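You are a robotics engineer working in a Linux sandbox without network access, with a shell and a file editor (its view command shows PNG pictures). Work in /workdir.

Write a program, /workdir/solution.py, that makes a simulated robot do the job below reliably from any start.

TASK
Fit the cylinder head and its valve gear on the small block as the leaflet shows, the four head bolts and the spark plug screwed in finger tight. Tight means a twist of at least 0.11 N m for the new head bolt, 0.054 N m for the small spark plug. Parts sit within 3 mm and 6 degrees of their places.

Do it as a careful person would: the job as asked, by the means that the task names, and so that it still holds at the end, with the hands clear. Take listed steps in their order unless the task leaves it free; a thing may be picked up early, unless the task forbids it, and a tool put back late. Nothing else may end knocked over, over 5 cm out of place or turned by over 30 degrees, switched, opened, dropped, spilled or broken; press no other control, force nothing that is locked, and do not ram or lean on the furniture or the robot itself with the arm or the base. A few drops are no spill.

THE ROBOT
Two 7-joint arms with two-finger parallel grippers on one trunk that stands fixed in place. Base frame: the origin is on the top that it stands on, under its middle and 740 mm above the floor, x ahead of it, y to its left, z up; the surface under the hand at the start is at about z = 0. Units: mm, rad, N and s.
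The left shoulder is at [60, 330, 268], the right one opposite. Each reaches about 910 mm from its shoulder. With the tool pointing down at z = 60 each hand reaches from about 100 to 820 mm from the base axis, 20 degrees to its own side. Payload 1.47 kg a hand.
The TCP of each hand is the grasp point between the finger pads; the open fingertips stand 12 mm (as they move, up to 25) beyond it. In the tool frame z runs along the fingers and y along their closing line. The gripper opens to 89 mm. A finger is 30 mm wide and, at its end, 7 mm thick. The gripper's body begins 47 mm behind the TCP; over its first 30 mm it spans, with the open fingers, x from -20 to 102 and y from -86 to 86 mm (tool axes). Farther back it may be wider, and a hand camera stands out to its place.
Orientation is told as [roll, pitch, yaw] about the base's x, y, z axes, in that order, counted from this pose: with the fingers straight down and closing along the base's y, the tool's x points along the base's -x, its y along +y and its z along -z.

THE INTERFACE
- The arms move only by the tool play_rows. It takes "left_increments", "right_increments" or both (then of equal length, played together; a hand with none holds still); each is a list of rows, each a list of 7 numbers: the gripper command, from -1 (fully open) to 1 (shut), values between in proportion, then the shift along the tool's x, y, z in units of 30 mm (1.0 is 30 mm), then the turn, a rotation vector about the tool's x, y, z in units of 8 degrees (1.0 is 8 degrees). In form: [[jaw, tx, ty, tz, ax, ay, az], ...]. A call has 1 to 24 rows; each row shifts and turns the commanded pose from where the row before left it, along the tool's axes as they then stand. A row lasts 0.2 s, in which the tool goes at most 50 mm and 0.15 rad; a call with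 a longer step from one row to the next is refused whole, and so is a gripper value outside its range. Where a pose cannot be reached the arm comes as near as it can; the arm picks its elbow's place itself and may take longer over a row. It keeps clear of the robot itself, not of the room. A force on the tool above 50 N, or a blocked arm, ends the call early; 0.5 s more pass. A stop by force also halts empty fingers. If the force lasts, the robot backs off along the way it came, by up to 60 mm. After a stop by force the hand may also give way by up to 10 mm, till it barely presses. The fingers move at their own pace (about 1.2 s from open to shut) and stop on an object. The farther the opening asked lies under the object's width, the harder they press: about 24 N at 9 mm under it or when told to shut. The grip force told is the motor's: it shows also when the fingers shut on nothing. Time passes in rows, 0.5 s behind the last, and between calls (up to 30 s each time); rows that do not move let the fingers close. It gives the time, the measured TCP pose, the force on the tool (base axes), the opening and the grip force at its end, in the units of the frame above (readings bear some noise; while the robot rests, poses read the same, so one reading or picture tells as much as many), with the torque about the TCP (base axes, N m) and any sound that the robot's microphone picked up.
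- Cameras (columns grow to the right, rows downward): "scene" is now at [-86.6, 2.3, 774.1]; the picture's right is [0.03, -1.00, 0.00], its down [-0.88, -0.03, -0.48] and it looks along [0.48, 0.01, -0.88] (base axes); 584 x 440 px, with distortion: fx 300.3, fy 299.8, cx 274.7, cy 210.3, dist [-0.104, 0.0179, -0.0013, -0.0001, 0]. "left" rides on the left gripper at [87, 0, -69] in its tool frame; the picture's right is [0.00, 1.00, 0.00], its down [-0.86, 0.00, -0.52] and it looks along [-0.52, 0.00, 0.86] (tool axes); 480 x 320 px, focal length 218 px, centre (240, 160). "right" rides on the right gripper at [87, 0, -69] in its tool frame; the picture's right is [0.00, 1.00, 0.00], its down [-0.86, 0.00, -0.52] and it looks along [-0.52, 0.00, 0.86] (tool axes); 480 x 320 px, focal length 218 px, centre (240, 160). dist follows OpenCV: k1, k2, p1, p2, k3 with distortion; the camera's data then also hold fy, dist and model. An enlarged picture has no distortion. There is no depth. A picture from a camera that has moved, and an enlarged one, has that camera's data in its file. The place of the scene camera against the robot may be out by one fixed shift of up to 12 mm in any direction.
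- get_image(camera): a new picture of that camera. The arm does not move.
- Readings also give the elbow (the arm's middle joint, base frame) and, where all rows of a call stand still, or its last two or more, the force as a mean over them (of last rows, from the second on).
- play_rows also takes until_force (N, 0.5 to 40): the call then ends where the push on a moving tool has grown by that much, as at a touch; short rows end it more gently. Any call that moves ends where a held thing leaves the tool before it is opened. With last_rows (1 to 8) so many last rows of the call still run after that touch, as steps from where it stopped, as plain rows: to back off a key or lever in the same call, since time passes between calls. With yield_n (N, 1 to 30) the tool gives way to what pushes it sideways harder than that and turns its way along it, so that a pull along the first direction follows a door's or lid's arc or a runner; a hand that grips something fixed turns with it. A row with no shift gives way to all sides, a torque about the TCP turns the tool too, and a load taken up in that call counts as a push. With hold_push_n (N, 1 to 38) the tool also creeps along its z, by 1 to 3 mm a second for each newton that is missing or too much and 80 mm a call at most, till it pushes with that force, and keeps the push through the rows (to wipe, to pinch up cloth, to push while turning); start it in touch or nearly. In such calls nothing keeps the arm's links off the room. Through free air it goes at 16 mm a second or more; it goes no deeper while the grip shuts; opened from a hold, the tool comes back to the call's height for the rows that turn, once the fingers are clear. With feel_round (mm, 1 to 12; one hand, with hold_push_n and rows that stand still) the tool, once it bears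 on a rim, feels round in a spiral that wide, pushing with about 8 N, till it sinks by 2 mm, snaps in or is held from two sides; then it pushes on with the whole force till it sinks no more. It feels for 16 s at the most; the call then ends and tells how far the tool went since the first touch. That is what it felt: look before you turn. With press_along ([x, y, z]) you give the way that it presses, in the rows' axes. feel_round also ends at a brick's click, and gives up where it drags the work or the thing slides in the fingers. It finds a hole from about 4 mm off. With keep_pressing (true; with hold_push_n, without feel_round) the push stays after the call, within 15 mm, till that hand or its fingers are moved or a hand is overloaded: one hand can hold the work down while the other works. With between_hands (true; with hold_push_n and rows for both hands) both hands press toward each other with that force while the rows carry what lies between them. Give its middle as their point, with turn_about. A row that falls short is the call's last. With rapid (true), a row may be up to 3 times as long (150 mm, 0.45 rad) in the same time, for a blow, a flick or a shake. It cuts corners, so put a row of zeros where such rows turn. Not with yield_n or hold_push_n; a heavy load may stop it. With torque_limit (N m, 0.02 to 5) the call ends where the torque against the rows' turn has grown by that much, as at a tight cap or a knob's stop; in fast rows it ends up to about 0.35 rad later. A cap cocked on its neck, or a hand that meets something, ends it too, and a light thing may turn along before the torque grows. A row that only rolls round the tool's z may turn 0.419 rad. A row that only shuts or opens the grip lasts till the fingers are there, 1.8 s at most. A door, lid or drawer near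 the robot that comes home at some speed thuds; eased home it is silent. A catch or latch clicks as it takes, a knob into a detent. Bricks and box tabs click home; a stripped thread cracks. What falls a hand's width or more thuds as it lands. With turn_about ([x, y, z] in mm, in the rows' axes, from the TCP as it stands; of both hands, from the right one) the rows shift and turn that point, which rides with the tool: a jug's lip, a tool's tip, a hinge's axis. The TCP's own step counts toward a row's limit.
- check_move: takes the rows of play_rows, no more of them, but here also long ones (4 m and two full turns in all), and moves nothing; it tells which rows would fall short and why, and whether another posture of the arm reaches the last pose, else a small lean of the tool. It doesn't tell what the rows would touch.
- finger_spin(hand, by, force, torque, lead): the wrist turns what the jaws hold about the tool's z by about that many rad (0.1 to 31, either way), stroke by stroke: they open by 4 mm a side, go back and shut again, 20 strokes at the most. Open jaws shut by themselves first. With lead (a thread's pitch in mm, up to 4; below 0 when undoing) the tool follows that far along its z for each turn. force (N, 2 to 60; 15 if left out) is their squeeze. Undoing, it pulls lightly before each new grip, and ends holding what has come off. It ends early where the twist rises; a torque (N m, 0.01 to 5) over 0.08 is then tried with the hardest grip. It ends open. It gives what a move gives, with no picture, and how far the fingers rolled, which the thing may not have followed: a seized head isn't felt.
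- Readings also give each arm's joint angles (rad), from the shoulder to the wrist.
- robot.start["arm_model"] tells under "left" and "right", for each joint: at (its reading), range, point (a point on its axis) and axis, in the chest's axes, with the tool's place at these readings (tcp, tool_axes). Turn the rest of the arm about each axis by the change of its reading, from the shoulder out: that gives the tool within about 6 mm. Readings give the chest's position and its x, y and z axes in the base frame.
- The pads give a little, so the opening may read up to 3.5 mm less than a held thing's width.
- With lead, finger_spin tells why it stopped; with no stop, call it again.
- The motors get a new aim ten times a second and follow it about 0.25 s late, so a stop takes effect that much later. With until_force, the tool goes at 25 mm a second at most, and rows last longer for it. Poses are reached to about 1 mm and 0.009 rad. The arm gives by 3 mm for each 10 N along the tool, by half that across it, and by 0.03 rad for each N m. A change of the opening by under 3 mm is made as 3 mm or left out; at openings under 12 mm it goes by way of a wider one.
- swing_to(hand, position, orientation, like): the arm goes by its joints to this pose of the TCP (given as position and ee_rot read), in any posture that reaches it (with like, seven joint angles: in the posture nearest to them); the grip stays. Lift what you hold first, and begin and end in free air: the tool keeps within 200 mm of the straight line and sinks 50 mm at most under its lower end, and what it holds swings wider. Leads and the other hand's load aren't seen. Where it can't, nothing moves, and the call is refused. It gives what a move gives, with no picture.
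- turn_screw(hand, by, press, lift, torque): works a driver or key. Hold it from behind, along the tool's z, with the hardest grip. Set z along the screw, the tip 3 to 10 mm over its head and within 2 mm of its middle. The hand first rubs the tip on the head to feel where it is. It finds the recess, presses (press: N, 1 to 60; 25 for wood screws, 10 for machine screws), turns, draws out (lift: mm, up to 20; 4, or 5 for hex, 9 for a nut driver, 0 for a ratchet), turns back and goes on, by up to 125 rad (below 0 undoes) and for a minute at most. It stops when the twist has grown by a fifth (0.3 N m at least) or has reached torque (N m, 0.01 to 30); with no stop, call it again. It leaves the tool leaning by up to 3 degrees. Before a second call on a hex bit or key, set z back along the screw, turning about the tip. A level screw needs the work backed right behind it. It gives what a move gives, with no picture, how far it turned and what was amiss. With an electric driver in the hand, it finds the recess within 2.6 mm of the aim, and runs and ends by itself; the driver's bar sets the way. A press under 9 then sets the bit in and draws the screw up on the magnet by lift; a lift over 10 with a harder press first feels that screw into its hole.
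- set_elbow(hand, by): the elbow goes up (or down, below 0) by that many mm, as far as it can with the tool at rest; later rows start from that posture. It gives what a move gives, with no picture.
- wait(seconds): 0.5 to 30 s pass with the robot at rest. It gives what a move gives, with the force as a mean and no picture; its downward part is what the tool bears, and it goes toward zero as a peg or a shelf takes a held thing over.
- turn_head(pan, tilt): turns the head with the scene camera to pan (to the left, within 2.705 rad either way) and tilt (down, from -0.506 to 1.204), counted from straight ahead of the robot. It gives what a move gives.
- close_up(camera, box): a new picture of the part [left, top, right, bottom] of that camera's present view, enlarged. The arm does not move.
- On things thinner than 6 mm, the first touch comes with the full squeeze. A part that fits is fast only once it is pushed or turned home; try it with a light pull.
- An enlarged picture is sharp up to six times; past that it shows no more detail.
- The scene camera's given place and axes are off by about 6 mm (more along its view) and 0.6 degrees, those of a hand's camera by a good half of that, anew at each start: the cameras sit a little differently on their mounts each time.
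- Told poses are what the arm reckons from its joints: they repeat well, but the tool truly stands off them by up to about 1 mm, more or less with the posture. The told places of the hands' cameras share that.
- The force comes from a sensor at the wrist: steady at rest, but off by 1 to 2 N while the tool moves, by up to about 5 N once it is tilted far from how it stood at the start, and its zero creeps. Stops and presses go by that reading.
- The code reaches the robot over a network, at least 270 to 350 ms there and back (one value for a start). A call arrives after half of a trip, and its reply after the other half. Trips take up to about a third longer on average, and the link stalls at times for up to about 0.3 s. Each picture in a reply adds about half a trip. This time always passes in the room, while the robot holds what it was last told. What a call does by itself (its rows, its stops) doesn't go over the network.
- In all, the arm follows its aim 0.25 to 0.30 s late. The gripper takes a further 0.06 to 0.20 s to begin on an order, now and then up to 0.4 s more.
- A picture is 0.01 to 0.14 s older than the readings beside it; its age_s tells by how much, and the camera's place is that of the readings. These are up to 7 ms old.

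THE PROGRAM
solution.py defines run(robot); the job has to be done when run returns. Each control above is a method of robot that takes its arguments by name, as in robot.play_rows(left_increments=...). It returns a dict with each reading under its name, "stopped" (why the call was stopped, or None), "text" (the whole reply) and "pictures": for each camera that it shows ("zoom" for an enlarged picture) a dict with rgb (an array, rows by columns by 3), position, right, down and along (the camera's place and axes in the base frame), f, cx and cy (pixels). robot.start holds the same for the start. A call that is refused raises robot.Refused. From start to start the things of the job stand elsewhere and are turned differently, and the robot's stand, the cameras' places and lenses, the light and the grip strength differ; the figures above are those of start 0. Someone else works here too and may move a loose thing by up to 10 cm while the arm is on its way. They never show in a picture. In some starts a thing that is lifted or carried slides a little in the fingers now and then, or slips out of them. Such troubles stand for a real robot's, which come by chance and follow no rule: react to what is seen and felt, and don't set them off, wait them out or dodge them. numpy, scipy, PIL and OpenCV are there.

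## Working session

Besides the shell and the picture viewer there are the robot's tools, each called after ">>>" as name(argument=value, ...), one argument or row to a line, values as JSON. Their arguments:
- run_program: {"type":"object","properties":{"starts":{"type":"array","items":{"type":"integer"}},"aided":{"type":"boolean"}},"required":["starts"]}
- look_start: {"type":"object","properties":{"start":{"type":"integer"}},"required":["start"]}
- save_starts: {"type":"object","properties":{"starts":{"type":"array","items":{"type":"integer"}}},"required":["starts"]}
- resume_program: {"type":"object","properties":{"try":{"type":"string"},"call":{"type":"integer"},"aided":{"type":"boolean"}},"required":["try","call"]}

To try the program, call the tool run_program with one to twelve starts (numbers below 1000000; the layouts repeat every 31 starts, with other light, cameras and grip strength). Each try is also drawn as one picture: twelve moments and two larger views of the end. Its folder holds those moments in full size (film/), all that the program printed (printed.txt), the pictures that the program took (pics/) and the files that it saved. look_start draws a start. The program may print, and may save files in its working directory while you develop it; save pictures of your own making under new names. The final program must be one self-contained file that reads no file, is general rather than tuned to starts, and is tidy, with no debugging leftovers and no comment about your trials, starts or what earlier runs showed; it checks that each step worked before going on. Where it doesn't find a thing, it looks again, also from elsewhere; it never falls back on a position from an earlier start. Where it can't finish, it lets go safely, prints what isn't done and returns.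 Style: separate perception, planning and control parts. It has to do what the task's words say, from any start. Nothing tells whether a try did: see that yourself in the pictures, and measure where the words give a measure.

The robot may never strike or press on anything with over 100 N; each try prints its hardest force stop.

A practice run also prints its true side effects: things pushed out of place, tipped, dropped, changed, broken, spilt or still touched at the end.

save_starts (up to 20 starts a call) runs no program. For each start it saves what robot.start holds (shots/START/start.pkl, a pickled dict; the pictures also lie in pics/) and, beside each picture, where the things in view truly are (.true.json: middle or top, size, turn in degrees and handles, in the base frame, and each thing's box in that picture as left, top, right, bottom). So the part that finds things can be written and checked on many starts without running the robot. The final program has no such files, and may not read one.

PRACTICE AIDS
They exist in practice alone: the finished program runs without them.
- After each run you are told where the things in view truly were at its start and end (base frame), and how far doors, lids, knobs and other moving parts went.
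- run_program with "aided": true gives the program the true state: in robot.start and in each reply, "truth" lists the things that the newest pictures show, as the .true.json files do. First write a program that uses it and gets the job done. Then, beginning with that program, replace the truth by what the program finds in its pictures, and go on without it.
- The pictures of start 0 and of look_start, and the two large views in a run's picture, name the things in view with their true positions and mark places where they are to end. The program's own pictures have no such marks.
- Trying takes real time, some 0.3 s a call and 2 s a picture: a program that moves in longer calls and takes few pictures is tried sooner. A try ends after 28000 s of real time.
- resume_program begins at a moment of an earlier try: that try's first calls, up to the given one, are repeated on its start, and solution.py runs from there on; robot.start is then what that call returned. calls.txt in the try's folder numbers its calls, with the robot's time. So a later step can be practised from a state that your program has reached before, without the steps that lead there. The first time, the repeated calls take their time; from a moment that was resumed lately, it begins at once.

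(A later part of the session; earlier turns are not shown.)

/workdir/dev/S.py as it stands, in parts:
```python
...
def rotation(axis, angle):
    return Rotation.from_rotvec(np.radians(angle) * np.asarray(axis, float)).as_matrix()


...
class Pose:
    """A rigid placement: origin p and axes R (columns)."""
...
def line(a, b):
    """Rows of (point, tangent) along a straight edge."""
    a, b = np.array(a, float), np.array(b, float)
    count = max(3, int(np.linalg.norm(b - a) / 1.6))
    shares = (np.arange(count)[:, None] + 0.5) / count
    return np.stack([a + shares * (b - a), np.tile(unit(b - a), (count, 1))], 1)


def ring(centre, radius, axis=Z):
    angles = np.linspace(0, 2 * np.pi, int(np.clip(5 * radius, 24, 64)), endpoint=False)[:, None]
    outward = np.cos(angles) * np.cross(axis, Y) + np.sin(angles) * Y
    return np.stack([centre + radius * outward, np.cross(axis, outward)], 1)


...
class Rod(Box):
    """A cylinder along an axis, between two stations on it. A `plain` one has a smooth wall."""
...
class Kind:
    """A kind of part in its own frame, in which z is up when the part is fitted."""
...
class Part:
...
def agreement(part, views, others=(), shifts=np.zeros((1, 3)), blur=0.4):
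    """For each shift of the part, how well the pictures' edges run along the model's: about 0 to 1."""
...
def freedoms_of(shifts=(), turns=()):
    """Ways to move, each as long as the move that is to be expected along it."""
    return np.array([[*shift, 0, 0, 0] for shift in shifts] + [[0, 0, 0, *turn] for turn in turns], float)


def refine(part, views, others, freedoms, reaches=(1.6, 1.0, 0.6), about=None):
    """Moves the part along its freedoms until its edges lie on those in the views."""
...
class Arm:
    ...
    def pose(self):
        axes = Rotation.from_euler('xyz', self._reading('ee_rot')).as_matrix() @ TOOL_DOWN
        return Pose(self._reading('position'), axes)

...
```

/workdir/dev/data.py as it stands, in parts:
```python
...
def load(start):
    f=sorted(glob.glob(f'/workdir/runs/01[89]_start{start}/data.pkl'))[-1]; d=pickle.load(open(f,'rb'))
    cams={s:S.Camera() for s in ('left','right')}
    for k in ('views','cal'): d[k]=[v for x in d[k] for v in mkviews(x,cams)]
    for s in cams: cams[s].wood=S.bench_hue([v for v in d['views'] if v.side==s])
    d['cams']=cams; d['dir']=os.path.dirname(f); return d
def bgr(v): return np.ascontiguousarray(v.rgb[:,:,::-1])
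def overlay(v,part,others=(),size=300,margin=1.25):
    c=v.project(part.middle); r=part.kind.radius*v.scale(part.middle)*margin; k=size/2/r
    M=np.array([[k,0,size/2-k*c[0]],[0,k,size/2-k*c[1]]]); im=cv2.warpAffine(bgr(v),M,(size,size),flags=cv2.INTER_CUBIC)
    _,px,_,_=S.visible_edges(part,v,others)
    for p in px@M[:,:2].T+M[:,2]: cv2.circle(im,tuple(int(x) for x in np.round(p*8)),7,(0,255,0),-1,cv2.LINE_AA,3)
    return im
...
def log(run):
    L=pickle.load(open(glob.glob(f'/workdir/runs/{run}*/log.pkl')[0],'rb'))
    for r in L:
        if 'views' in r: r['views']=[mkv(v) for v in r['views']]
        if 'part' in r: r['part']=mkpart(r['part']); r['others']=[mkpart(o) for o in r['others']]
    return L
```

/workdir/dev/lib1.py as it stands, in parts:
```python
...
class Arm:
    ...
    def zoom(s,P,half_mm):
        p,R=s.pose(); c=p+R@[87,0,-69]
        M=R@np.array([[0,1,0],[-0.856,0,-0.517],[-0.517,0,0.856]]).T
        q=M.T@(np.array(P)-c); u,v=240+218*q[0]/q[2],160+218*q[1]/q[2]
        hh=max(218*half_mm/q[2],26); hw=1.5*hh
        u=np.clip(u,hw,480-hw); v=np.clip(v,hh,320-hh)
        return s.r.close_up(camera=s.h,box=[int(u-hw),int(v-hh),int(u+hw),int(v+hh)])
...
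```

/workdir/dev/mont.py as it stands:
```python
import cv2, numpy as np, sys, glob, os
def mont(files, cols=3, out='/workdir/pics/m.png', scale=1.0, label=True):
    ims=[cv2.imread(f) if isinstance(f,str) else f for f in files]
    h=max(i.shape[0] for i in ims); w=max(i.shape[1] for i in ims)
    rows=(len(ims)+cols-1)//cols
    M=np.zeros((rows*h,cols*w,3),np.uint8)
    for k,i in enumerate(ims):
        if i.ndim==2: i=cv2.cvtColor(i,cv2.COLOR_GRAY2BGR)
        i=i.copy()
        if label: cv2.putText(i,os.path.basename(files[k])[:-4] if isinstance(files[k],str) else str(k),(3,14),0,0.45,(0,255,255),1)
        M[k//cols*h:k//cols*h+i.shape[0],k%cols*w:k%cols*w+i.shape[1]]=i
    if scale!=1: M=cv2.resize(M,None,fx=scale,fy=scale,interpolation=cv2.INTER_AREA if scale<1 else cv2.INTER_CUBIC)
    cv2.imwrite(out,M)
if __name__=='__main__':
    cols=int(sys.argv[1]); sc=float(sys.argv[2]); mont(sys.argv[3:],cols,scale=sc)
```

View /workdir/pics/m.png

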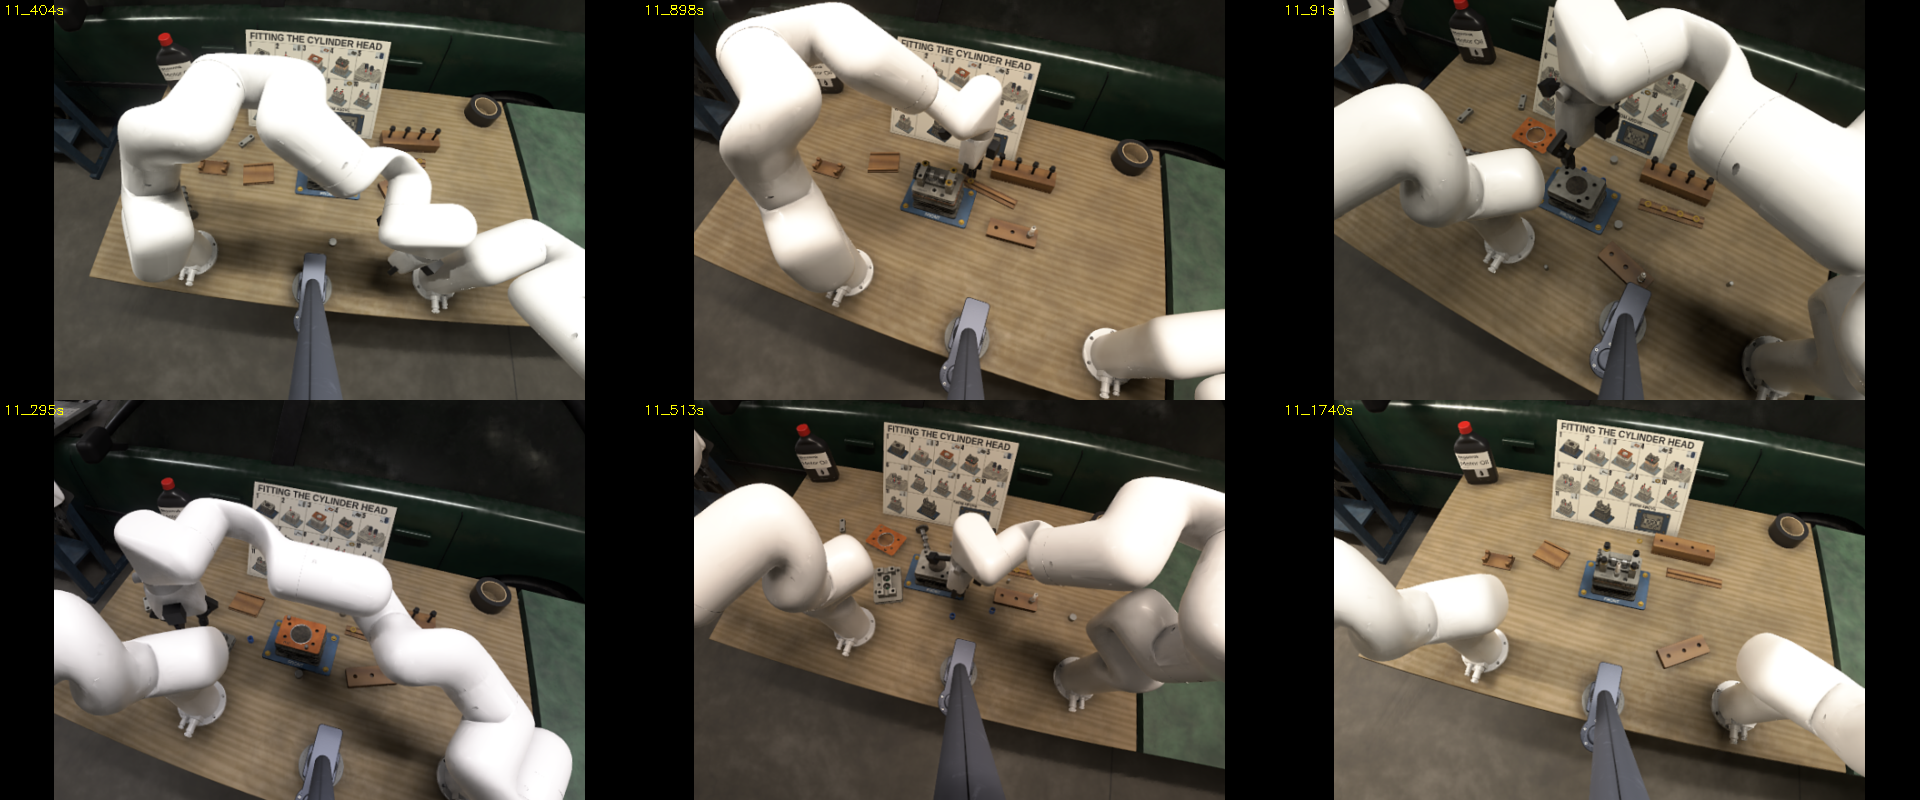

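```bash
cd /workdir && python3 - <<'E'
import json,glob,numpy as np,pickle
for s in range(21):
    seen={}
    for f in glob.glob(f'shots/{s}/pics/*.true.json'):
        for t in json.load(open(f)):
            if 'centre' in t: seen[(t['name'],tuple(t['centre']))]=t
    out=[]
    for (n,c),t in seen.items():
        d=[np.hypot(c[0]-60,c[1]-y) for y in (330,-330)]
        if 'leaflet' in n: continue
        if min(d)<195 or min(d)>600 or np.hypot(*c[:2])<170: out.append(f"{n.split()[-1]}({c[0]:.0f},{c[1]:.0f}) y{t.get('yaw',0):.0f} d{min(d):.0f}/{max(d):.0f}")
        elif ('dowel' in n and 'rack' not in n and c[2]>13) or ('spring' in n and c[2]>12) or ('tappet' in n and c[2]>9) or ('cap' in n and c[2]>8) or ('cylinder' in n and c[2]>24): out.append(f"ON {n.split()[-1]}{c}")
    print(s,len(seen),'; '.join(out))
E
grep -n "check_move" dev/e*.py | head; sed -n 1,43p dev/e12.py
```

```text
0 0 
1 0 
2 0 
3 0 
4 0 
5 0 
6 0 
7 0 
8 0 
9 0 
10 0 
11 0 
12 0 
13 0 
14 0 
15 0 
16 0 
17 0 
18 0 
19 0 
20 0 
dev/e14.py:19:        r=robot.check_move(**{a.h+'_increments':[[float(x) for x in q] for q in rows]}); return r
dev/e2.py:30:    print(robot.check_move(right_increments=[[1,0,0,0,0,0,10],[1,30,0,0,0,0,0],[1,-60,0,0,0,0,0]]))
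dev/e7.py:4:    print(robot.check_move(right_increments=[[1,0,0,0,0,0,10],[1,30,0,0,0,0,0],[1,-50,0,0,0,0,0]]))
dev/e7.py:5:    print(robot.check_move(right_increments=[[1,0,0,1,0,0,1]]))
def anchor(a):
    a.p,a.R=a.pose()
def run(robot):
    st=dict(robot.start); a=Arm(robot,'right',st); a.jaw=1
    g=blk(9,0,2+32.5+tip(22))
    a.go(g+[0,-.7,14],down(-90)); a.still(8,hold_push_n=5); a.grip(31); a.up(50); anchor(a)
    a.travel([250,-400,300],-90)
    a=Arm(robot,'left',st)
    t=np.radians(7.3); y=np.radians(2)
    X=np.array([np.cos(y)*np.cos(t),np.sin(y)*np.cos(t),-np.sin(t)]); Y=np.array([-np.sin(y),np.cos(y),0]); Zc=np.cross(X,Y)
    S=np.array([312,454,17.])-52*X
    a.grip(20)
    R=down(92); R=Rot.from_rotvec(Y*t).as_matrix()@R
    a.travel([250,420,300],90); anchor(a)
    a.travel(S+Zc*100,92); a.go(S+Zc*80,R); trim(a,S+Zc*80)
    a.go(S+Zc*(12+tip(6)),until_force=5); a.grip(0); a.up(40); a.still()
    a.go(a.p+[0,0,30],down(92))
    g=blk(-55,0,2+46+12+tip(6))
    a.travel(g+[0,0,16],0); trim(a,g+[0,0,16]); a.hand(30,70); scene(robot,BL+[0,0,50],30)
    a.still(10,hold_push_n=4); a.hand(30,70); scene(robot,BL+[0,0,50],30)
    a.grip(16); a.up(40); anchor(a); a.near(BL+[0,0,50],90,200,60)
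    st.update(scene(robot,BL+[0,0,50],30)); truth(st,'camshaft')
    for P,yaw,u in (([494,225],-9+360,38),([411,307],-21+180,-38)):
        a.grip(68)
        a.travel([*P,100],yaw); trim(a,[*P,100])
        a.go([*P,3+tip(56)],until_force=5); a.grip(0); a.hand(25,50); a.up(40)
        g=blk(u,0,2+46+3+tip(56))
        a.travel(g+[0,0,14],90); trim(a,g+[0,0,14]); a.hand(30,50)
        a.still(8,hold_push_n=4); a.hand(30,50); a.grip(66); a.up(50); anchor(a)
    st.update(a.near(BL+[0,0,60],90,200,60)); truth(st,'cap','camshaft')
    a.travel([250,420,300],90)
    st.update(scene(robot,BL+[0,0,50],30)); truth(st,'cap','camshaft')
    a=Arm(robot,'right',st)
    U=np.array([np.cos(np.radians(-69)),np.sin(np.radians(-69)),0])
    for k,(u,v) in zip((-63,-21,21,63),((-38,20),(-38,-20),(38,20),(38,-20))):
        P=np.array([347.2,-222.4,14])+k*U; off=4 if u<0 else 0
        a.grip(28)
        a.travel(P+off*U+[0,0,50],-69); trim(a,P+off*U+[0,0,50]); a.hand(50,30)
        a.go(P+off*U+[0,0,tip(18)-0.3],until_force=5); a.grip(0); a.hand(25,20); a.up(40); a.hand(25,20)
        g=blk(u+off,v,2+60+tip(18))
        a.travel(g+[0,0,5],-90); trim(a,g+[0,0,5]); a.hand(25,20)
        a.still(5,hold_push_n=2); a.hand(25,20); a.grip(26); a.up(50); anchor(a)
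    st.update(a.near(BL+[0,0,60],-90,200,60)); truth(st,'cap','camshaft','washer')
```

```bash
cd /workdir && ls shots/0 shots/0/pics; head -c 600 shots/0/pics/000_scene.true.json; echo; cat dev/e14.py; python3 - <<'E'
import json,glob,numpy as np,pickle
for s in range(21):
    seen={}
    for f in glob.glob(f'shots/{s}/pics/*.true.json'):
        d=json.load(open(f)); d=d if isinstance(d,list) else d.get('things',d)
        for t in d:
            if 'centre' in t: seen[(t['name'],tuple(t['centre']))]=t
    out=[]
    for (n,c),t in seen.items():
        d=[np.hypot(c[0]-60,c[1]-y) for y in (330,-330)]
        if 'leaflet' in n: continue
        if min(d)<195 or min(d)>600 or np.hypot(*c[:2])<170: out.append(f"{n.split()[-1]}({c[0]:.0f},{c[1]:.0f}) y{t.get('yaw',0):.0f} d{min(d):.0f}/{max(d):.0f}")
        elif ('dowel' in n and 'rack' not in n and c[2]>13) or ('spring' in n and c[2]>12) or ('tappet' in n and c[2]>9) or ('cap' in n and c[2]>8) or ('cylinder' in n and c[2]>24): out.append(f"ON {n.split()[-1]}{c}")
    print(s,len(seen),'; '.join(out))
E
```

```text
shots/0:
pics
start.pkl

shots/0/pics:
000_left.json
000_left.png
000_left.true.json
000_right.json
000_right.png
000_right.true.json
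000_scene.json
000_scene.png
000_scene.true.json
{"time_s": 0.0, "things": [{"name": "head dowel", "centre": [208.0, -68.0, 12.0], "size": [10.0, 10.0, 24.0], "yaw": 165.0, "tilt": 0, "foot_top_z": [0.0, 24.0]}, {"name": "head gasket", "centre": [379.0, 169.0, 15.0], "size": [118.0, 88.0, 2.0], "yaw": -101.0, "tilt": 0, "foot_top_z": [14.0, 16.0], "box": [202, 177, 248, 209]}, {"name": "small cylinder head", "centre": [203.0, 218.0, 23.0], "size": [118.0, 88.0, 46.0], "yaw": -145.0, "tilt": 0, "foot_top_z": [0.0, 46.0], "box": [177, 224, 225, 276]}, {"name": "valve spring", "centre": [478.0, -379.0, 11.0], "size": [17.0, 17.0, 22.0], "yaw": 
def run(robot):
    st=dict(robot.start); L=Arm(robot,'left',st); Rr=Arm(robot,'right',st)
    def show(a): print('   ',a.h,st[a.h+'_position'],st[a.h+'_ee_rot'],st[a.h+'_joint angles'],st[a.h+'_elbow'],st['clock'])
    for a,s in ((L,1),(Rr,-1)):
        show(a)
        a.go([350,a.p[1],420]); show(a)
        az=65*s
        P=[*(SH[a.h]+330*np.array([np.cos(np.radians(az)),np.sin(np.radians(az))])),420]
        try:
            r=robot.swing_to(hand=a.h,position=[float(x) for x in P],orientation=[0,0,float(np.radians((az+360)%360-180))],like=[-s*np.radians(az),-0.5,0,2,0,1.3,0]); st.update(r); print(r['text'][:100], a.extra())
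        except robot.Refused as e: print('refused',e)
        show(a); a.p,a.R=a.pose()
    robot.get_image(camera='scene')
    a=L
    def chk(a,goals):
        p,R=a.p,a.R; rows=[]
        for g,G in goals:
            rows.append([a.jaw]+list(R.T@(np.array(g)-p)/30)+list(np.degrees(Rot.from_matrix(R.T@G).as_rotvec())/8)); p,R=np.array(g,float),G
        r=robot.check_move(**{a.h+'_increments':[[float(x) for x in q] for q in rows]}); return r
    a.travel([400,330,370],180); show(a)
    for z in (30,130,250,370):
        for rad,yaw in ((110,180),(110,90),(110,30),(900,180)):
            rs=np.linspace(340,rad,22)
            r=chk(a,[([400,330,z],down(180)),([400,330,z],down(yaw))]+[([60+x,330,z],down(yaw)) for x in rs])
            print(z,yaw,'r(row)=340+(row-3)*%.1f'%(rs[1]-rs[0]),r['text'][:330])
    print({k:v for k,v in r.items() if k!='text'})
    for yaw in (180,90):
        r=chk(a,[([300,50,370],down(180)),([300,50,45],down(yaw))]+[([300-12*i,50,45],down(yaw)) for i in range(22)]); print('pole',yaw,r['text'][:400])
    # what happens to the commanded pose when it falls short
    a.go([950,330,370]); show(a); a.go([500,330,370]); show(a)
0 16 head(203,218) y-145 d182/566
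1 16 spring(81,-217) y144 d115/547; tappet(132,-46) y179 d293/383; camshaft(204,395) y32 d158/739
2 16 head(226,356) y-20 d168/706; spring(606,-74) y20 d603/679
3 16 
4 16 camshaft(100,184) y168 d151/516
5 16 dowel(38,211) y-158 d121/541; dowel(192,-191) y87 d192/537
6 16 head(198,362) y-2 d142/706
7 16 tappet(185,265) y-173 d141/608; spring(138,240) y95 d119/575
8 16 head(142,175) y153 d175/512; spring(188,-236) y82 d159/580; tappet(63,-204) y85 d126/534
9 16 head(213,274) y-160 d163/623; spring(161,53) y152 d295/396; tappet(244,-309) y-146 d185/665; cap(193,391) y44 d146/733
10 16 head(123,-80) y67 d258/415; spring(197,-269) y-85 d150/614
11 16 head(153,-70) y126 d276/411; spring(90,-215) y-104 d119/546
12 16 head(192,217) y133 d174/563; tappet(160,24) y-121 d322/368
13 16 spring(153,68) y-106 d278/409; tappet(165,-279) y103 d117/618; camshaft(221,238) y-90 d185/590
14 16 camshaft(199,254) y-95 d158/600
15 16 cap(98,153) y16 d181/484
16 16 
17 16 head(115,54) y92 d281/388; tappet(146,-40) y144 d302/380; camshaft(87,167) y178 d165/498; cap(217,310) y-2 d158/659; washer(236,-261) y-127 d189/617; washer(211,-295) y-127 d155/643
18 16 ON dowel(323.0, -44.0, 20.0); head(73,206) y-170 d125/536; cap(204,342) y-83 d144/687
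19 16 cap(227,419) y-4 d189/767
20 16 
```

```bash
cd /workdir && cat > dev/t15.py <<'E'
from data import *
ims=[]
for run in ('021_start2','021_start3'):
    for r in log(run):
        if r['what']=='study' and r['part'].kind.name=='camshaft':
            for v in r['views']: ims.append(bgr(v))
mont(ims[:12],4)
E
python3 dev/t15.py
```

```text
(no output)
```

View /workdir/pics/m.png

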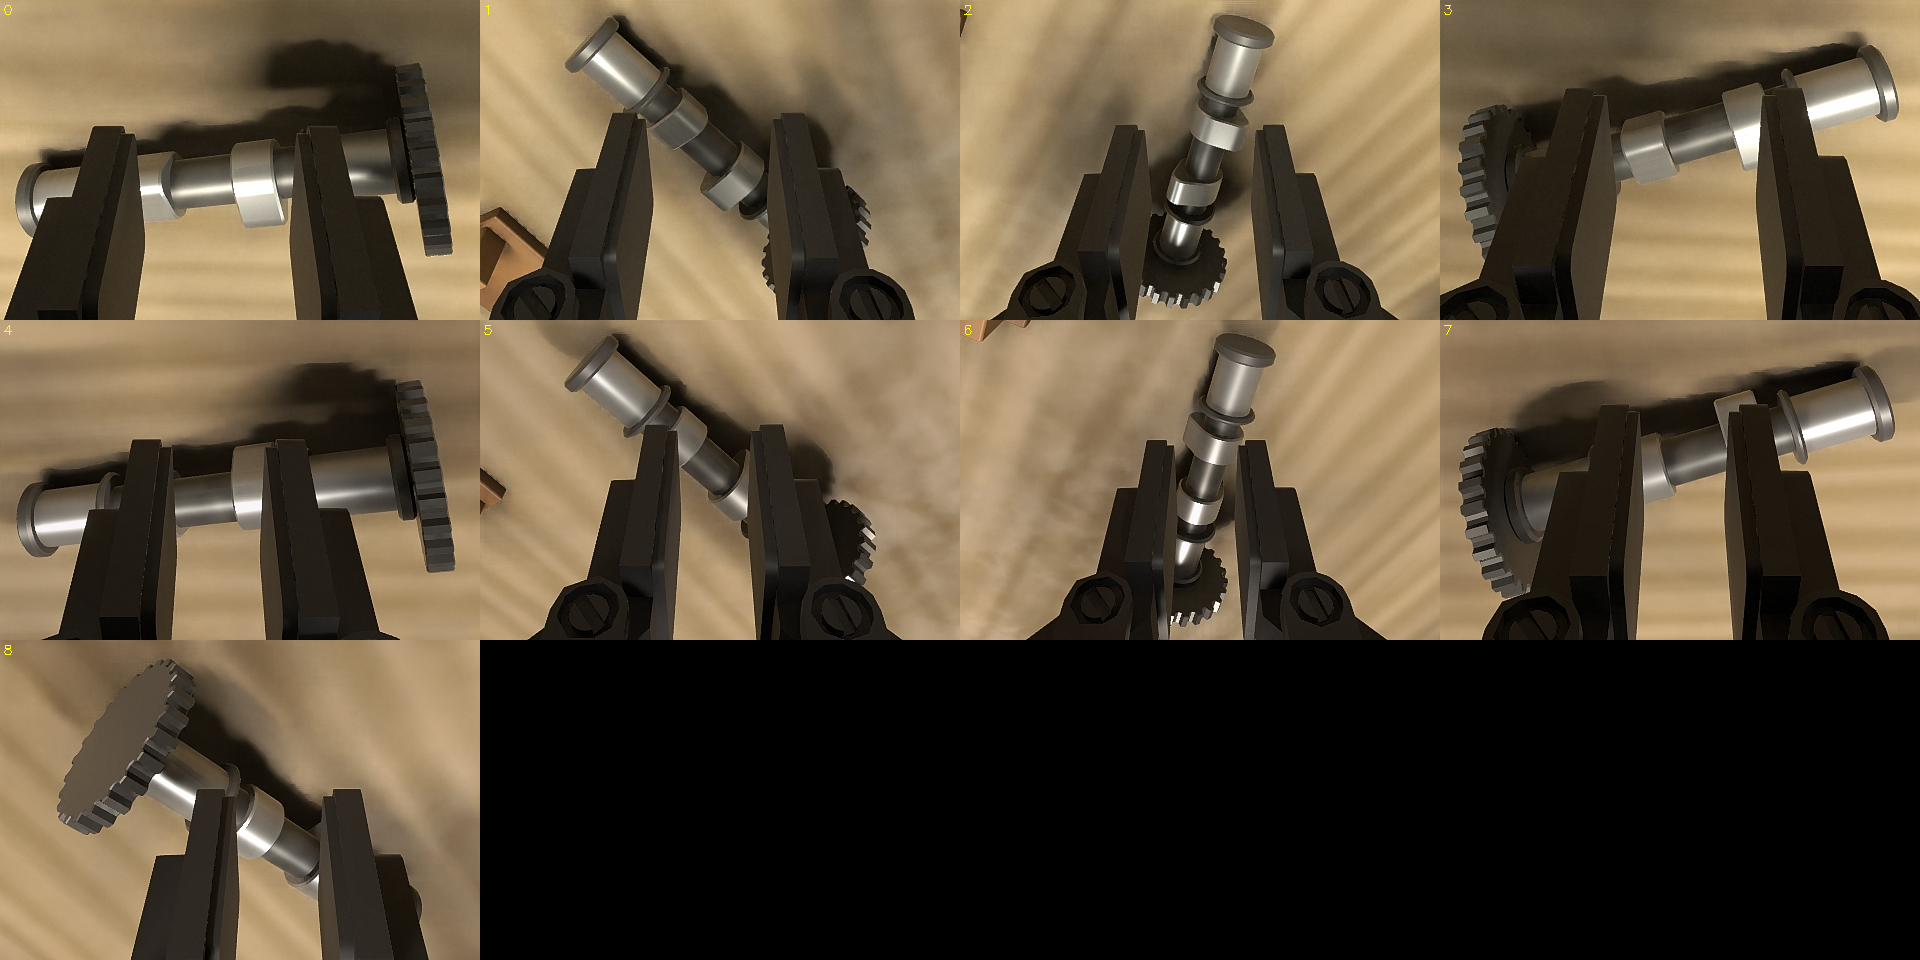

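```bash
cd /workdir && cat > dev/t16.py <<'E'
from data import *
from S import X,Y,Z,Rod,ring,line,Kind,Part,Pose,rotation
def lobe(x0,x1,ang,rb,dn,rn):
    d=rotation(X,ang)@Z; e=np.cross(X,d); s=(rb-rn)/dn; c=np.sqrt(1-s*s); edges=[]
    for x in (x0,x1):
        b=ring(x*X,rb,X); edges.append(b[(b[:,0]@d)<s*rb]); n=ring(x*X+dn*d,rn,X); edges.append(n[((n[:,0]-dn*d)@d)>s*rn])
        for sg in (-1,1):
            nv=s*d+sg*c*e; edges.append(line(x*X+rb*nv,x*X+dn*d+rn*nv))
    return [Rod(rb,x0,x1,X),Rod(rn,x0,x1,X,dn*d),Rod((rb+rn)/2,x0,x1,X,dn/2*d,plain=False)],edges
P=dict(rj=8,rs=6.5,rc=10.3,rb=8.3,dn=7,rn=4.5,a1=-50,a2=50,l1=-16.5,l2=-6,l3=12,l4=22,c0=-46.5,c1=-25,c2=-23.5,c3=29,c4=31,c5=52,R=22,s1=-49)
def kind(p):
    s1,e1=lobe(p['l1'],p['l2'],p['a1'],p['rb'],p['dn'],p['rn']); s2,e2=lobe(p['l3'],p['l4'],p['a2'],p['rb'],p['dn'],p['rn'])
    steps=[(p['rj'],p['c0'],p['c1']),(p['rs'],p['c2'],p['l1']),(p['rs'],p['l2'],p['l3']),(p['rs'],p['l4'],p['c3']),(p['rj'],p['c4'],p['c5'])]
    col=[(p['s1'],p['c0']),(p['c1'],p['c2']),(p['c3'],p['c4']),(p['c5'],55)]
    return Kind('camshaft',1,'steel',[Rod(*s,X) for s in steps]+[Rod(p['rc'],*c,X,plain=False) for c in col]+s1+s2+[Rod(p['R'],-55,p['s1'],X,plain=False)],
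      [ring(x*X,p['R'],X) for x in (-55,p['s1'])]+[ring(x*X,p['rc'],X) for x in (p['c0'],p['c1'],p['c2'],p['c3'],p['c4'],p['c5'],55)]+e1+e2,period=360)
if __name__=='__main__':
  G=[]
  for run,roll in (('020',8),('021_start2',0),('021_start3',170)):
    L=[r for r in log(run) if 'views' in r and r['part'].kind.name=='camshaft']
    vs=[v for r in L if r['what'] in('study','hover') for v in r['views']]
    r=[r for r in L if r['what']=='hover'][0]; G.append([r['part'].pose,vs,[],run])
    r=[r for r in L if r['what']=='placed'][0]; G.append([r['part'].pose,r['views'],r['others'],run+'p'])
  K=kind(P)
  for g in G:
    fr=S.freedoms_of([3*X,3*Y,2*Z],[3*Z,2*g[0].R[:,1]])
    g[0]=S.refine(Part(S.CAMSHAFT,g[0]),g[1],g[2],fr,(3,2,1.6,1,.6)).pose
  # each lobe's angle on its own
  for g in G:
    out=[]
    for x0,x1 in ((P['l1'],P['l2']),(P['l3'],P['l4'])):
        sc=[]
        for a in range(-180,180,10):
            s,e=lobe(x0,x1,a,P['rb'],P['dn'],P['rn']); k=Kind('l',1,'',s,e,period=360)
            sc.append(S.agreement(Part(k,g[0]),g[1],g[2],blur=.3)[0])
        sc=np.array(sc); o=np.argsort(-sc)[:3]; out.append([(int(-180+10*i),round(sc[i],2)) for i in o])
    print(g[3],g[0].p,out)
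  pickle.dump([(g[0].p,g[0].R) for g in G],open('/tmp/camG.pkl','wb'))
E
python3 dev/t16.py
```

```text
020 [311.79 454.24  17.42] [[(-50, np.float64(0.32)), (-60, np.float64(0.3)), (-40, np.float64(0.3))], [(40, np.float64(0.25)), (50, np.float64(0.23)), (30, np.float64(0.23))]]
020p [336.23 -16.87 127.94] [[(-30, np.float64(0.38)), (-160, np.float64(0.37)), (-70, np.float64(0.35))], [(20, np.float64(0.43)), (30, np.float64(0.37)), (40, np.float64(0.36))]]
021_start2 [212.15 503.06  17.77] [[(-50, np.float64(0.35)), (-40, np.float64(0.33)), (-60, np.float64(0.31))], [(50, np.float64(0.34)), (40, np.float64(0.34)), (30, np.float64(0.33))]]
021_start2p [334.92 183.59 128.75] [[(-60, np.float64(0.4)), (-50, np.float64(0.39)), (-70, np.float64(0.37))], [(170, np.float64(0.46)), (-170, np.float64(0.46)), (40, np.float64(0.45))]]
021_start3 [233.49 466.35  16.98] [[(150, np.float64(0.35)), (-170, np.float64(0.35)), (140, np.float64(0.35))], [(-130, np.float64(0.29)), (-120, np.float64(0.29)), (160, np.float64(0.27))]]
021_start3p [336.14  31.41 128.13] [[(170, np.float64(0.39)), (-180, np.float64(0.39)), (-170, np.float64(0.39))], [(160, np.float64(0.39)), (170, np.float64(0.38)), (-140, np.float64(0.38))]]
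```

```bash
cd /workdir && cat > dev/t17.py <<'E'
from t16 import *
G=[]
PG=pickle.load(open('/tmp/camG.pkl','rb')); i=0
for run,roll in (('020',(-5,-8)),('021_start2',(0,0)),('021_start3',(-170,180))):
    L=[r for r in log(run) if 'views' in r and r['part'].kind.name=='camshaft']
    vs=[v for r in L if r['what'] in('study','hover') for v in r['views']]
    G.append([Pose(*PG[i])@Pose(R=rotation(X,roll[0])),vs,[],run]); r=[r for r in L if r['what']=='placed'][0]
    G.append([Pose(*PG[i+1])@Pose(R=rotation(X,roll[1])),r['views'],r['others'],run+'p']); i+=2
P.update(a1=-45,a2=45)
def total(p,blur):
    K=kind(p); return np.mean([S.agreement(Part(K,g[0]),g[1],g[2],blur=blur)[0] for g in G])
for it,blur in enumerate((.5,.35,.25,.2)):
    K=kind(P)
    for g in G:
        fr=S.freedoms_of([3*X,3*Y,2*Z],[3*Z,2*g[0].R[:,1],20*g[0].R[:,0]])
        g[0]=S.refine(Part(K,g[0]),g[1],g[2],fr,(1.6,1,.6)).pose
    best=total(P,blur)
    for k in P:
        if k=='a2' and 0: continue
        st=(4 if k[0]=='a' else .4)*blur/.4
        for sg in (1,-1):
            while True:
                q=dict(P); q[k]+=sg*st; t=total(q,blur)
                if t>best+1e-4: best=t; P[k]=q[k]
                else: break
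    print(round(best,3),{k:round(v,1) for k,v in P.items()},flush=True)
K=kind(P); ims=[]
for g in G:
    print(g[3],g[0].p,'pitch',np.degrees(np.arcsin(-g[0].R[2,0])).round(1),'roll',np.degrees(np.arctan2(g[0].R[2,1],g[0].R[2,2])).round(1),S.agreement(Part(K,g[0]),g[1],g[2])[0])
    ims+=[overlay(v,Part(K,g[0]),g[2],640,1.0)[130:510] for v in g[1][-2:]]
mont(ims,3)
E
time python3 dev/t17.py
```

```text
0.559 {'rj': 8, 'rs': 6.5, 'rc': 9.8, 'rb': 8.8, 'dn': 8.0, 'rn': 5.0, 'a1': -45, 'a2': 45, 'l1': -16.0, 'l2': -6, 'l3': 12, 'l4': 22.5, 'c0': -44.5, 'c1': -25.5, 'c2': -23.0, 'c3': 29.5, 'c4': 31.5, 'c5': 51.5, 'R': 22, 's1': -49}
0.579 {'rj': 8, 'rs': 6.5, 'rc': 9.5, 'rb': 8.8, 'dn': 7.7, 'rn': 5.0, 'a1': -45, 'a2': 45, 'l1': -16.4, 'l2': -5.7, 'l3': 11.7, 'l4': 22.5, 'c0': -44.9, 'c1': -25.1, 'c2': -23.0, 'c3': 29.1, 'c4': 31.5, 'c5': 51.1, 'R': 22.7, 's1': -49}
0.582 {'rj': 8, 'rs': 6.5, 'rc': 9.7, 'rb': 8.8, 'dn': 7.7, 'rn': 5.0, 'a1': -45, 'a2': 45, 'l1': -16.4, 'l2': -5.9, 'l3': 11.7, 'l4': 22.2, 'c0': -44.9, 'c1': -25.4, 'c2': -23.0, 'c3': 29.1, 'c4': 31.5, 'c5': 51.1, 'R': 22.7, 's1': -49}
0.581 {'rj': 8, 'rs': 6.5, 'rc': 9.7, 'rb': 8.8, 'dn': 7.7, 'rn': 5.0, 'a1': -47.0, 'a2': 45, 'l1': -16.4, 'l2': -5.9, 'l3': 11.7, 'l4': 22.2, 'c0': -44.9, 'c1': -25.4, 'c2': -23.2, 'c3': 29.1, 'c4': 31.5, 'c5': 51.1, 'R': 22.5, 's1': -49}
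020 [311.85 454.22  17.32] pitch 6.9 roll 7.4 0.6075010159773436
020p [336.19 -16.92 127.83] pitch 0.1 roll -18.0 0.52324933986138
021_start2 [212.17 502.98  17.72] pitch 7.0 roll -2.1 0.6074605915292928
021_start2p [334.86 183.5  128.43] pitch 0.1 roll -1.4 0.5720437576900697
021_start3 [233.45 466.23  16.85] pitch 7.0 roll -164.3 0.5715739004540373
021_start3p [336.08  31.25 127.96] pitch -1.2 roll 177.2 0.5780142082088807
real	0m37.176s
user	0m38.703s
sys	0m0.159s
```

View /workdir/pics/m.png

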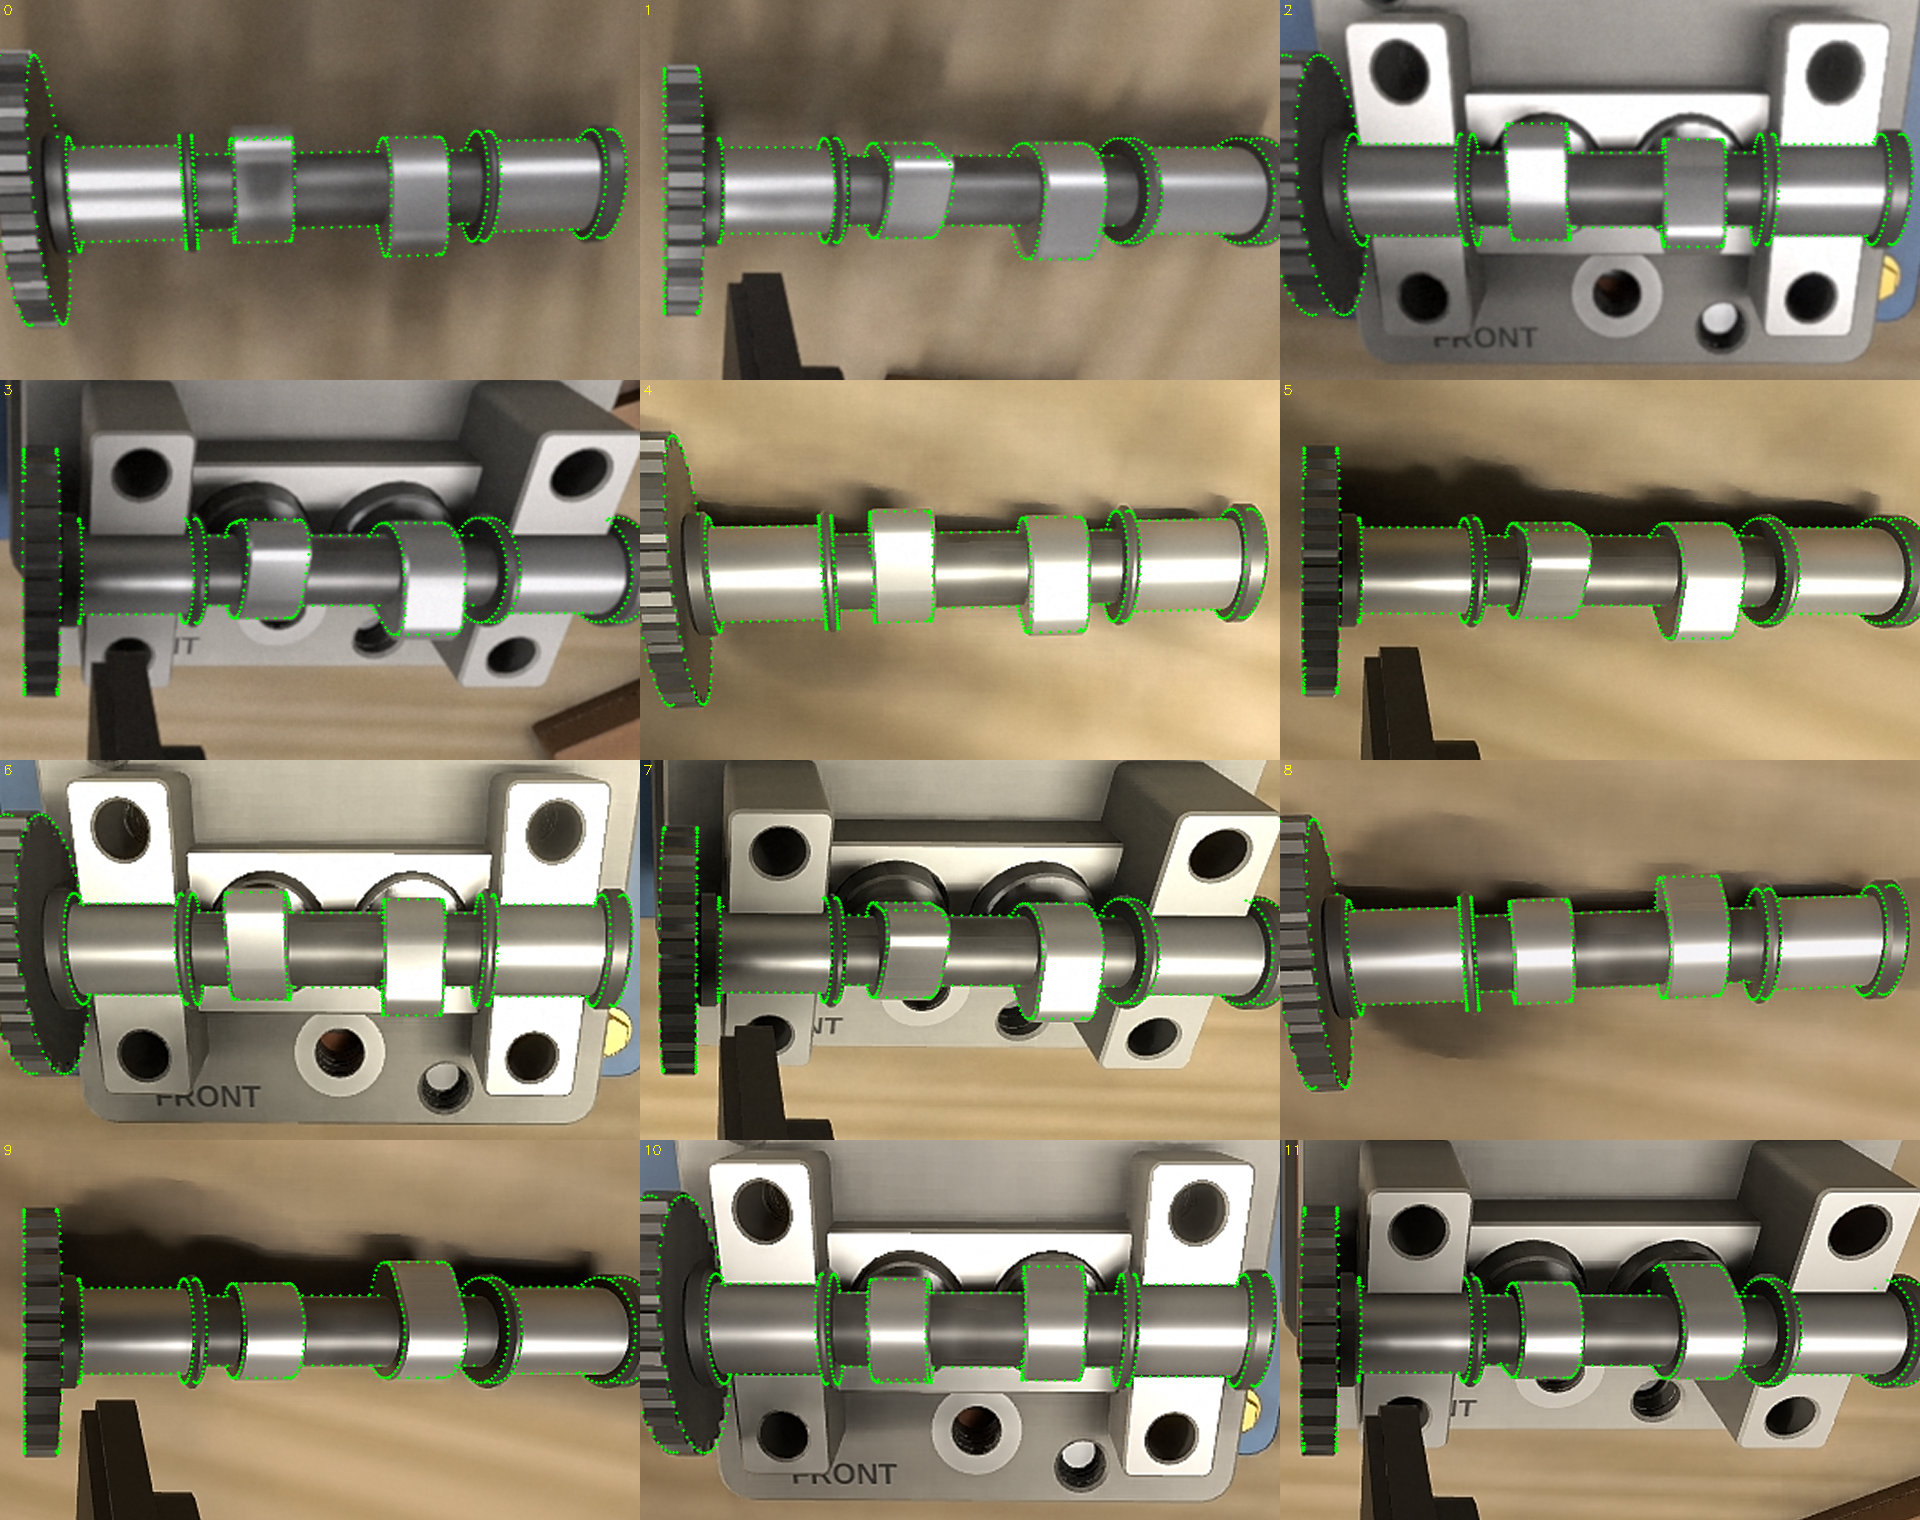

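```bash
cd /workdir && cat > dev/t18.py <<'E'
from t16 import *
P.update({'rc': 9.7, 'rb': 8.8, 'dn': 7.7, 'rn': 5.0, 'a1': -45.0, 'a2': 45, 'l1': -16.2, 'l2': -5.8, 'l3': 11.8, 'l4': 22.2, 'c0': -45, 'c1': -25.2, 'c2': -23.1, 'c3': 29.1, 'c4': 31.3, 'c5': 51.1, 'R': 22.6})
G=[]
for run,rolls in (('020',dict(hover=-7.3,gripped=-8,lifted=-8,entry=-8,placed=-11)),('021_start2',dict(study=0,hover=0,gripped=0,lifted=0,entry=0,placed=-3)),('021_start3',dict(study=-169,hover=-169,gripped=-170,lifted=-170,entry=-171,placed=180))):
    for r in log(run):
        if 'views' in r and r['part'].kind.name=='camshaft' and r['what'] in rolls:
            for v in r['views']: G.append([r['part'].pose@Pose(R=rotation(X,rolls[r['what']])),v,r['others'] if r['what'] in('placed','entry') else [],run+r['what']])
def lobes(p):
    s1,e1=lobe(p['l1'],p['l2'],p['a1'],p['rb'],p['dn'],p['rn']); s2,e2=lobe(p['l3'],p['l4'],p['a2'],p['rb'],p['dn'],p['rn'])
    return Kind('l',1,'',s1+s2+[Rod(6.5,-23,29,X,plain=False)],e1+e2,period=360)
def total(p,blur):
    K=lobes(p); return np.mean([S.agreement(Part(K,g[0]),[g[1]],g[2],blur=blur)[0] for g in G])
for it,blur in enumerate((.35,.25,.2)):
    K=kind(P)
    for g in G:
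        fr=S.freedoms_of([3*X,3*Y,2*Z],[3*Z,1*g[0].R[:,1]])
        g[0]=S.refine(Part(K,g[0]),[g[1]],g[2],fr,(2.5,1.6,1,.6) if it==0 else (.6,)).pose
    best=total(P,blur)
    for k in ('a1','a2','rb','dn','rn','dn','a1','a2','l1','l2','l3','l4'):
        st=(2 if k[0]=='a' else .2)*blur/.25
        for sg in (1,-1):
            while True:
                q=dict(P); q[k]+=sg*st
                if k=='rn': q['dn']-=sg*st
                t=total(q,blur)
                if t>best+1e-4: best=t; P.update(q)
                else: break
    print(round(best,3),{k:round(v,1) for k,v in P.items()},flush=True)
K=lobes(P); A=np.arange(-180,180,3)
for g in G:
    sc=np.array([S.agreement(Part(K,g[0]@Pose(R=rotation(X,a))),[g[1]],g[2],blur=.25)[0] for a in A])
    far=np.abs(A)>20
    print(f'{g[3]:22s} best {A[sc.argmax()]:4d} {sc.max():.2f}  far {A[far][sc[far].argmax()]:4d} {sc[far].max():.2f}')
E
time python3 dev/t18.py
```

```text
0.642 {'rj': 8, 'rs': 6.5, 'rc': 9.7, 'rb': 8.8, 'dn': 7.4, 'rn': 5.3, 'a1': -47.8, 'a2': 47.8, 'l1': -16.2, 'l2': -5.8, 'l3': 11.8, 'l4': 22.2, 'c0': -45, 'c1': -25.2, 'c2': -23.1, 'c3': 29.1, 'c4': 31.3, 'c5': 51.1, 'R': 22.6, 's1': -49}
0.641 {'rj': 8, 'rs': 6.5, 'rc': 9.7, 'rb': 8.8, 'dn': 8.4, 'rn': 4.5, 'a1': -47.8, 'a2': 47.8, 'l1': -16.2, 'l2': -5.8, 'l3': 11.6, 'l4': 22.2, 'c0': -45, 'c1': -25.2, 'c2': -23.1, 'c3': 29.1, 'c4': 31.3, 'c5': 51.1, 'R': 22.6, 's1': -49}
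0.643 {'rj': 8, 'rs': 6.5, 'rc': 9.7, 'rb': 8.8, 'dn': 8.4, 'rn': 4.5, 'a1': -47.8, 'a2': 47.8, 'l1': -16.2, 'l2': -5.8, 'l3': 11.6, 'l4': 22.2, 'c0': -45, 'c1': -25.2, 'c2': -23.1, 'c3': 29.1, 'c4': 31.3, 'c5': 51.1, 'R': 22.6, 's1': -49}
020hover               best    0 0.53  far   21 0.48
020hover               best    3 0.59  far   21 0.43
020gripped             best    0 0.64  far   21 0.42
020lifted              best   -3 0.68  far   21 0.45
020entry               best   -3 0.68  far  -21 0.49
020placed              best    6 0.56  far  -42 0.52
020placed              best   -3 0.66  far  -21 0.47
021_start2study        best   -6 0.62  far   21 0.57
021_start2study        best    0 0.71  far  -21 0.47
021_start2study        best   -6 0.65  far  174 0.45
021_start2study        best    0 0.53  far   36 0.49
021_start2hover        best    0 0.60  far   21 0.51
021_start2hover        best    0 0.71  far  -21 0.49
021_start2gripped      best   -3 0.75  far  -21 0.55
021_start2lifted       best    0 0.74  far  -21 0.53
021_start2entry        best    0 0.69  far   21 0.50
021_start2placed       best    0 0.57  far  -57 0.51
021_start2placed       best    0 0.64  far  -21 0.51
021_start3study        best   -6 0.56  far  -21 0.49
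021_start3study        best   -3 0.72  far  -36 0.67
021_start3study        best    0 0.75  far   21 0.58
021_start3study        best    3 0.55  far   24 0.54
021_start3study        best    3 0.61  far  -24 0.53
021_start3hover        best    3 0.63  far   21 0.57
021_start3hover        best    3 0.74  far  -21 0.59
021_start3gripped      best    0 0.76  far  -27 0.59
021_start3lifted       best    6 0.76  far  -27 0.59
021_start3entry        best    0 0.76  far   21 0.65
021_start3placed       best   60 0.56  far   60 0.56
021_start3placed       best    3 0.71  far  -21 0.62
real	0m23.720s
user	0m23.212s
sys	0m0.145s
```

```bash
cd /workdir && cat > dev/t19.py <<'E'
from data import *
ims=[]
for r in log('021_start3'):
    if r['what'] in('study','lifted','entry') and r['part'].kind.name=='plug':
        for v in r['views']: ims.append(overlay(v,r['part'],r['others'],400,1.0))
ims=ims[::2][:4]+ims[-2:]
for r in log('021_start9'):
    if r['what']=='hover':
        print([round(S.agreement(r['part'],[v],r['others'])[0],2) for v in r['views']])
        if len(ims)<12: ims+=[overlay(v,r['part'],r['others'],400,1.5) for v in r['views']]
fs=sorted(glob.glob('runs/021_start5/pics/*zoom.png'))[-4:]
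print(fs)
ims+=[cv2.resize(cv2.imread(f),(400,267)) for f in fs]
mont(ims,4)
E
python3 dev/t19.py; tail -32 runs/021_start5/calls.txt | tr '\n' ';'
```

```text
[np.float64(0.99), np.float64(0.32)]
[np.float64(0.63), np.float64(0.0)]
[np.float64(0.98), np.float64(0.0)]
[np.float64(0.98), np.float64(0.11)]
[np.float64(0.98), np.float64(0.14)]
[np.float64(0.46), np.float64(0.05)]
[np.float64(0.6), np.float64(0.0)]
['runs/021_start5/pics/075_zoom.png', 'runs/021_start5/pics/076_zoom.png', 'runs/021_start5/pics/081_zoom.png', 'runs/021_start5/pics/086_zoom.png']
44 52.8 s close_up;45 53.3 s close_up;46 55.4 s play_rows;47 55.8 s close_up;48 56.2 s close_up;49 56.8 s close_up;50 57.3 s close_up;51 60.9 s play_rows;52 61.2 s close_up;53 61.7 s close_up;54 62.2 s close_up;55 62.8 s close_up;56 65.6 s play_rows;57 66.0 s close_up;58 66.5 s close_up;59 67.0 s close_up;60 67.5 s close_up;61 69.8 s play_rows;62 70.1 s close_up;63 70.7 s close_up;64 71.2 s close_up;65 71.7 s close_up;66 80.6 s check_move;67 81.0 s check_move;68 84.9 s play_rows;69 85.3 s close_up;70 85.8 s check_move;71 86.1 s check_move;72 89.4 s play_rows;73 89.8 s close_up;74 90.3 s check_move;75 90.7 s check_move;
```

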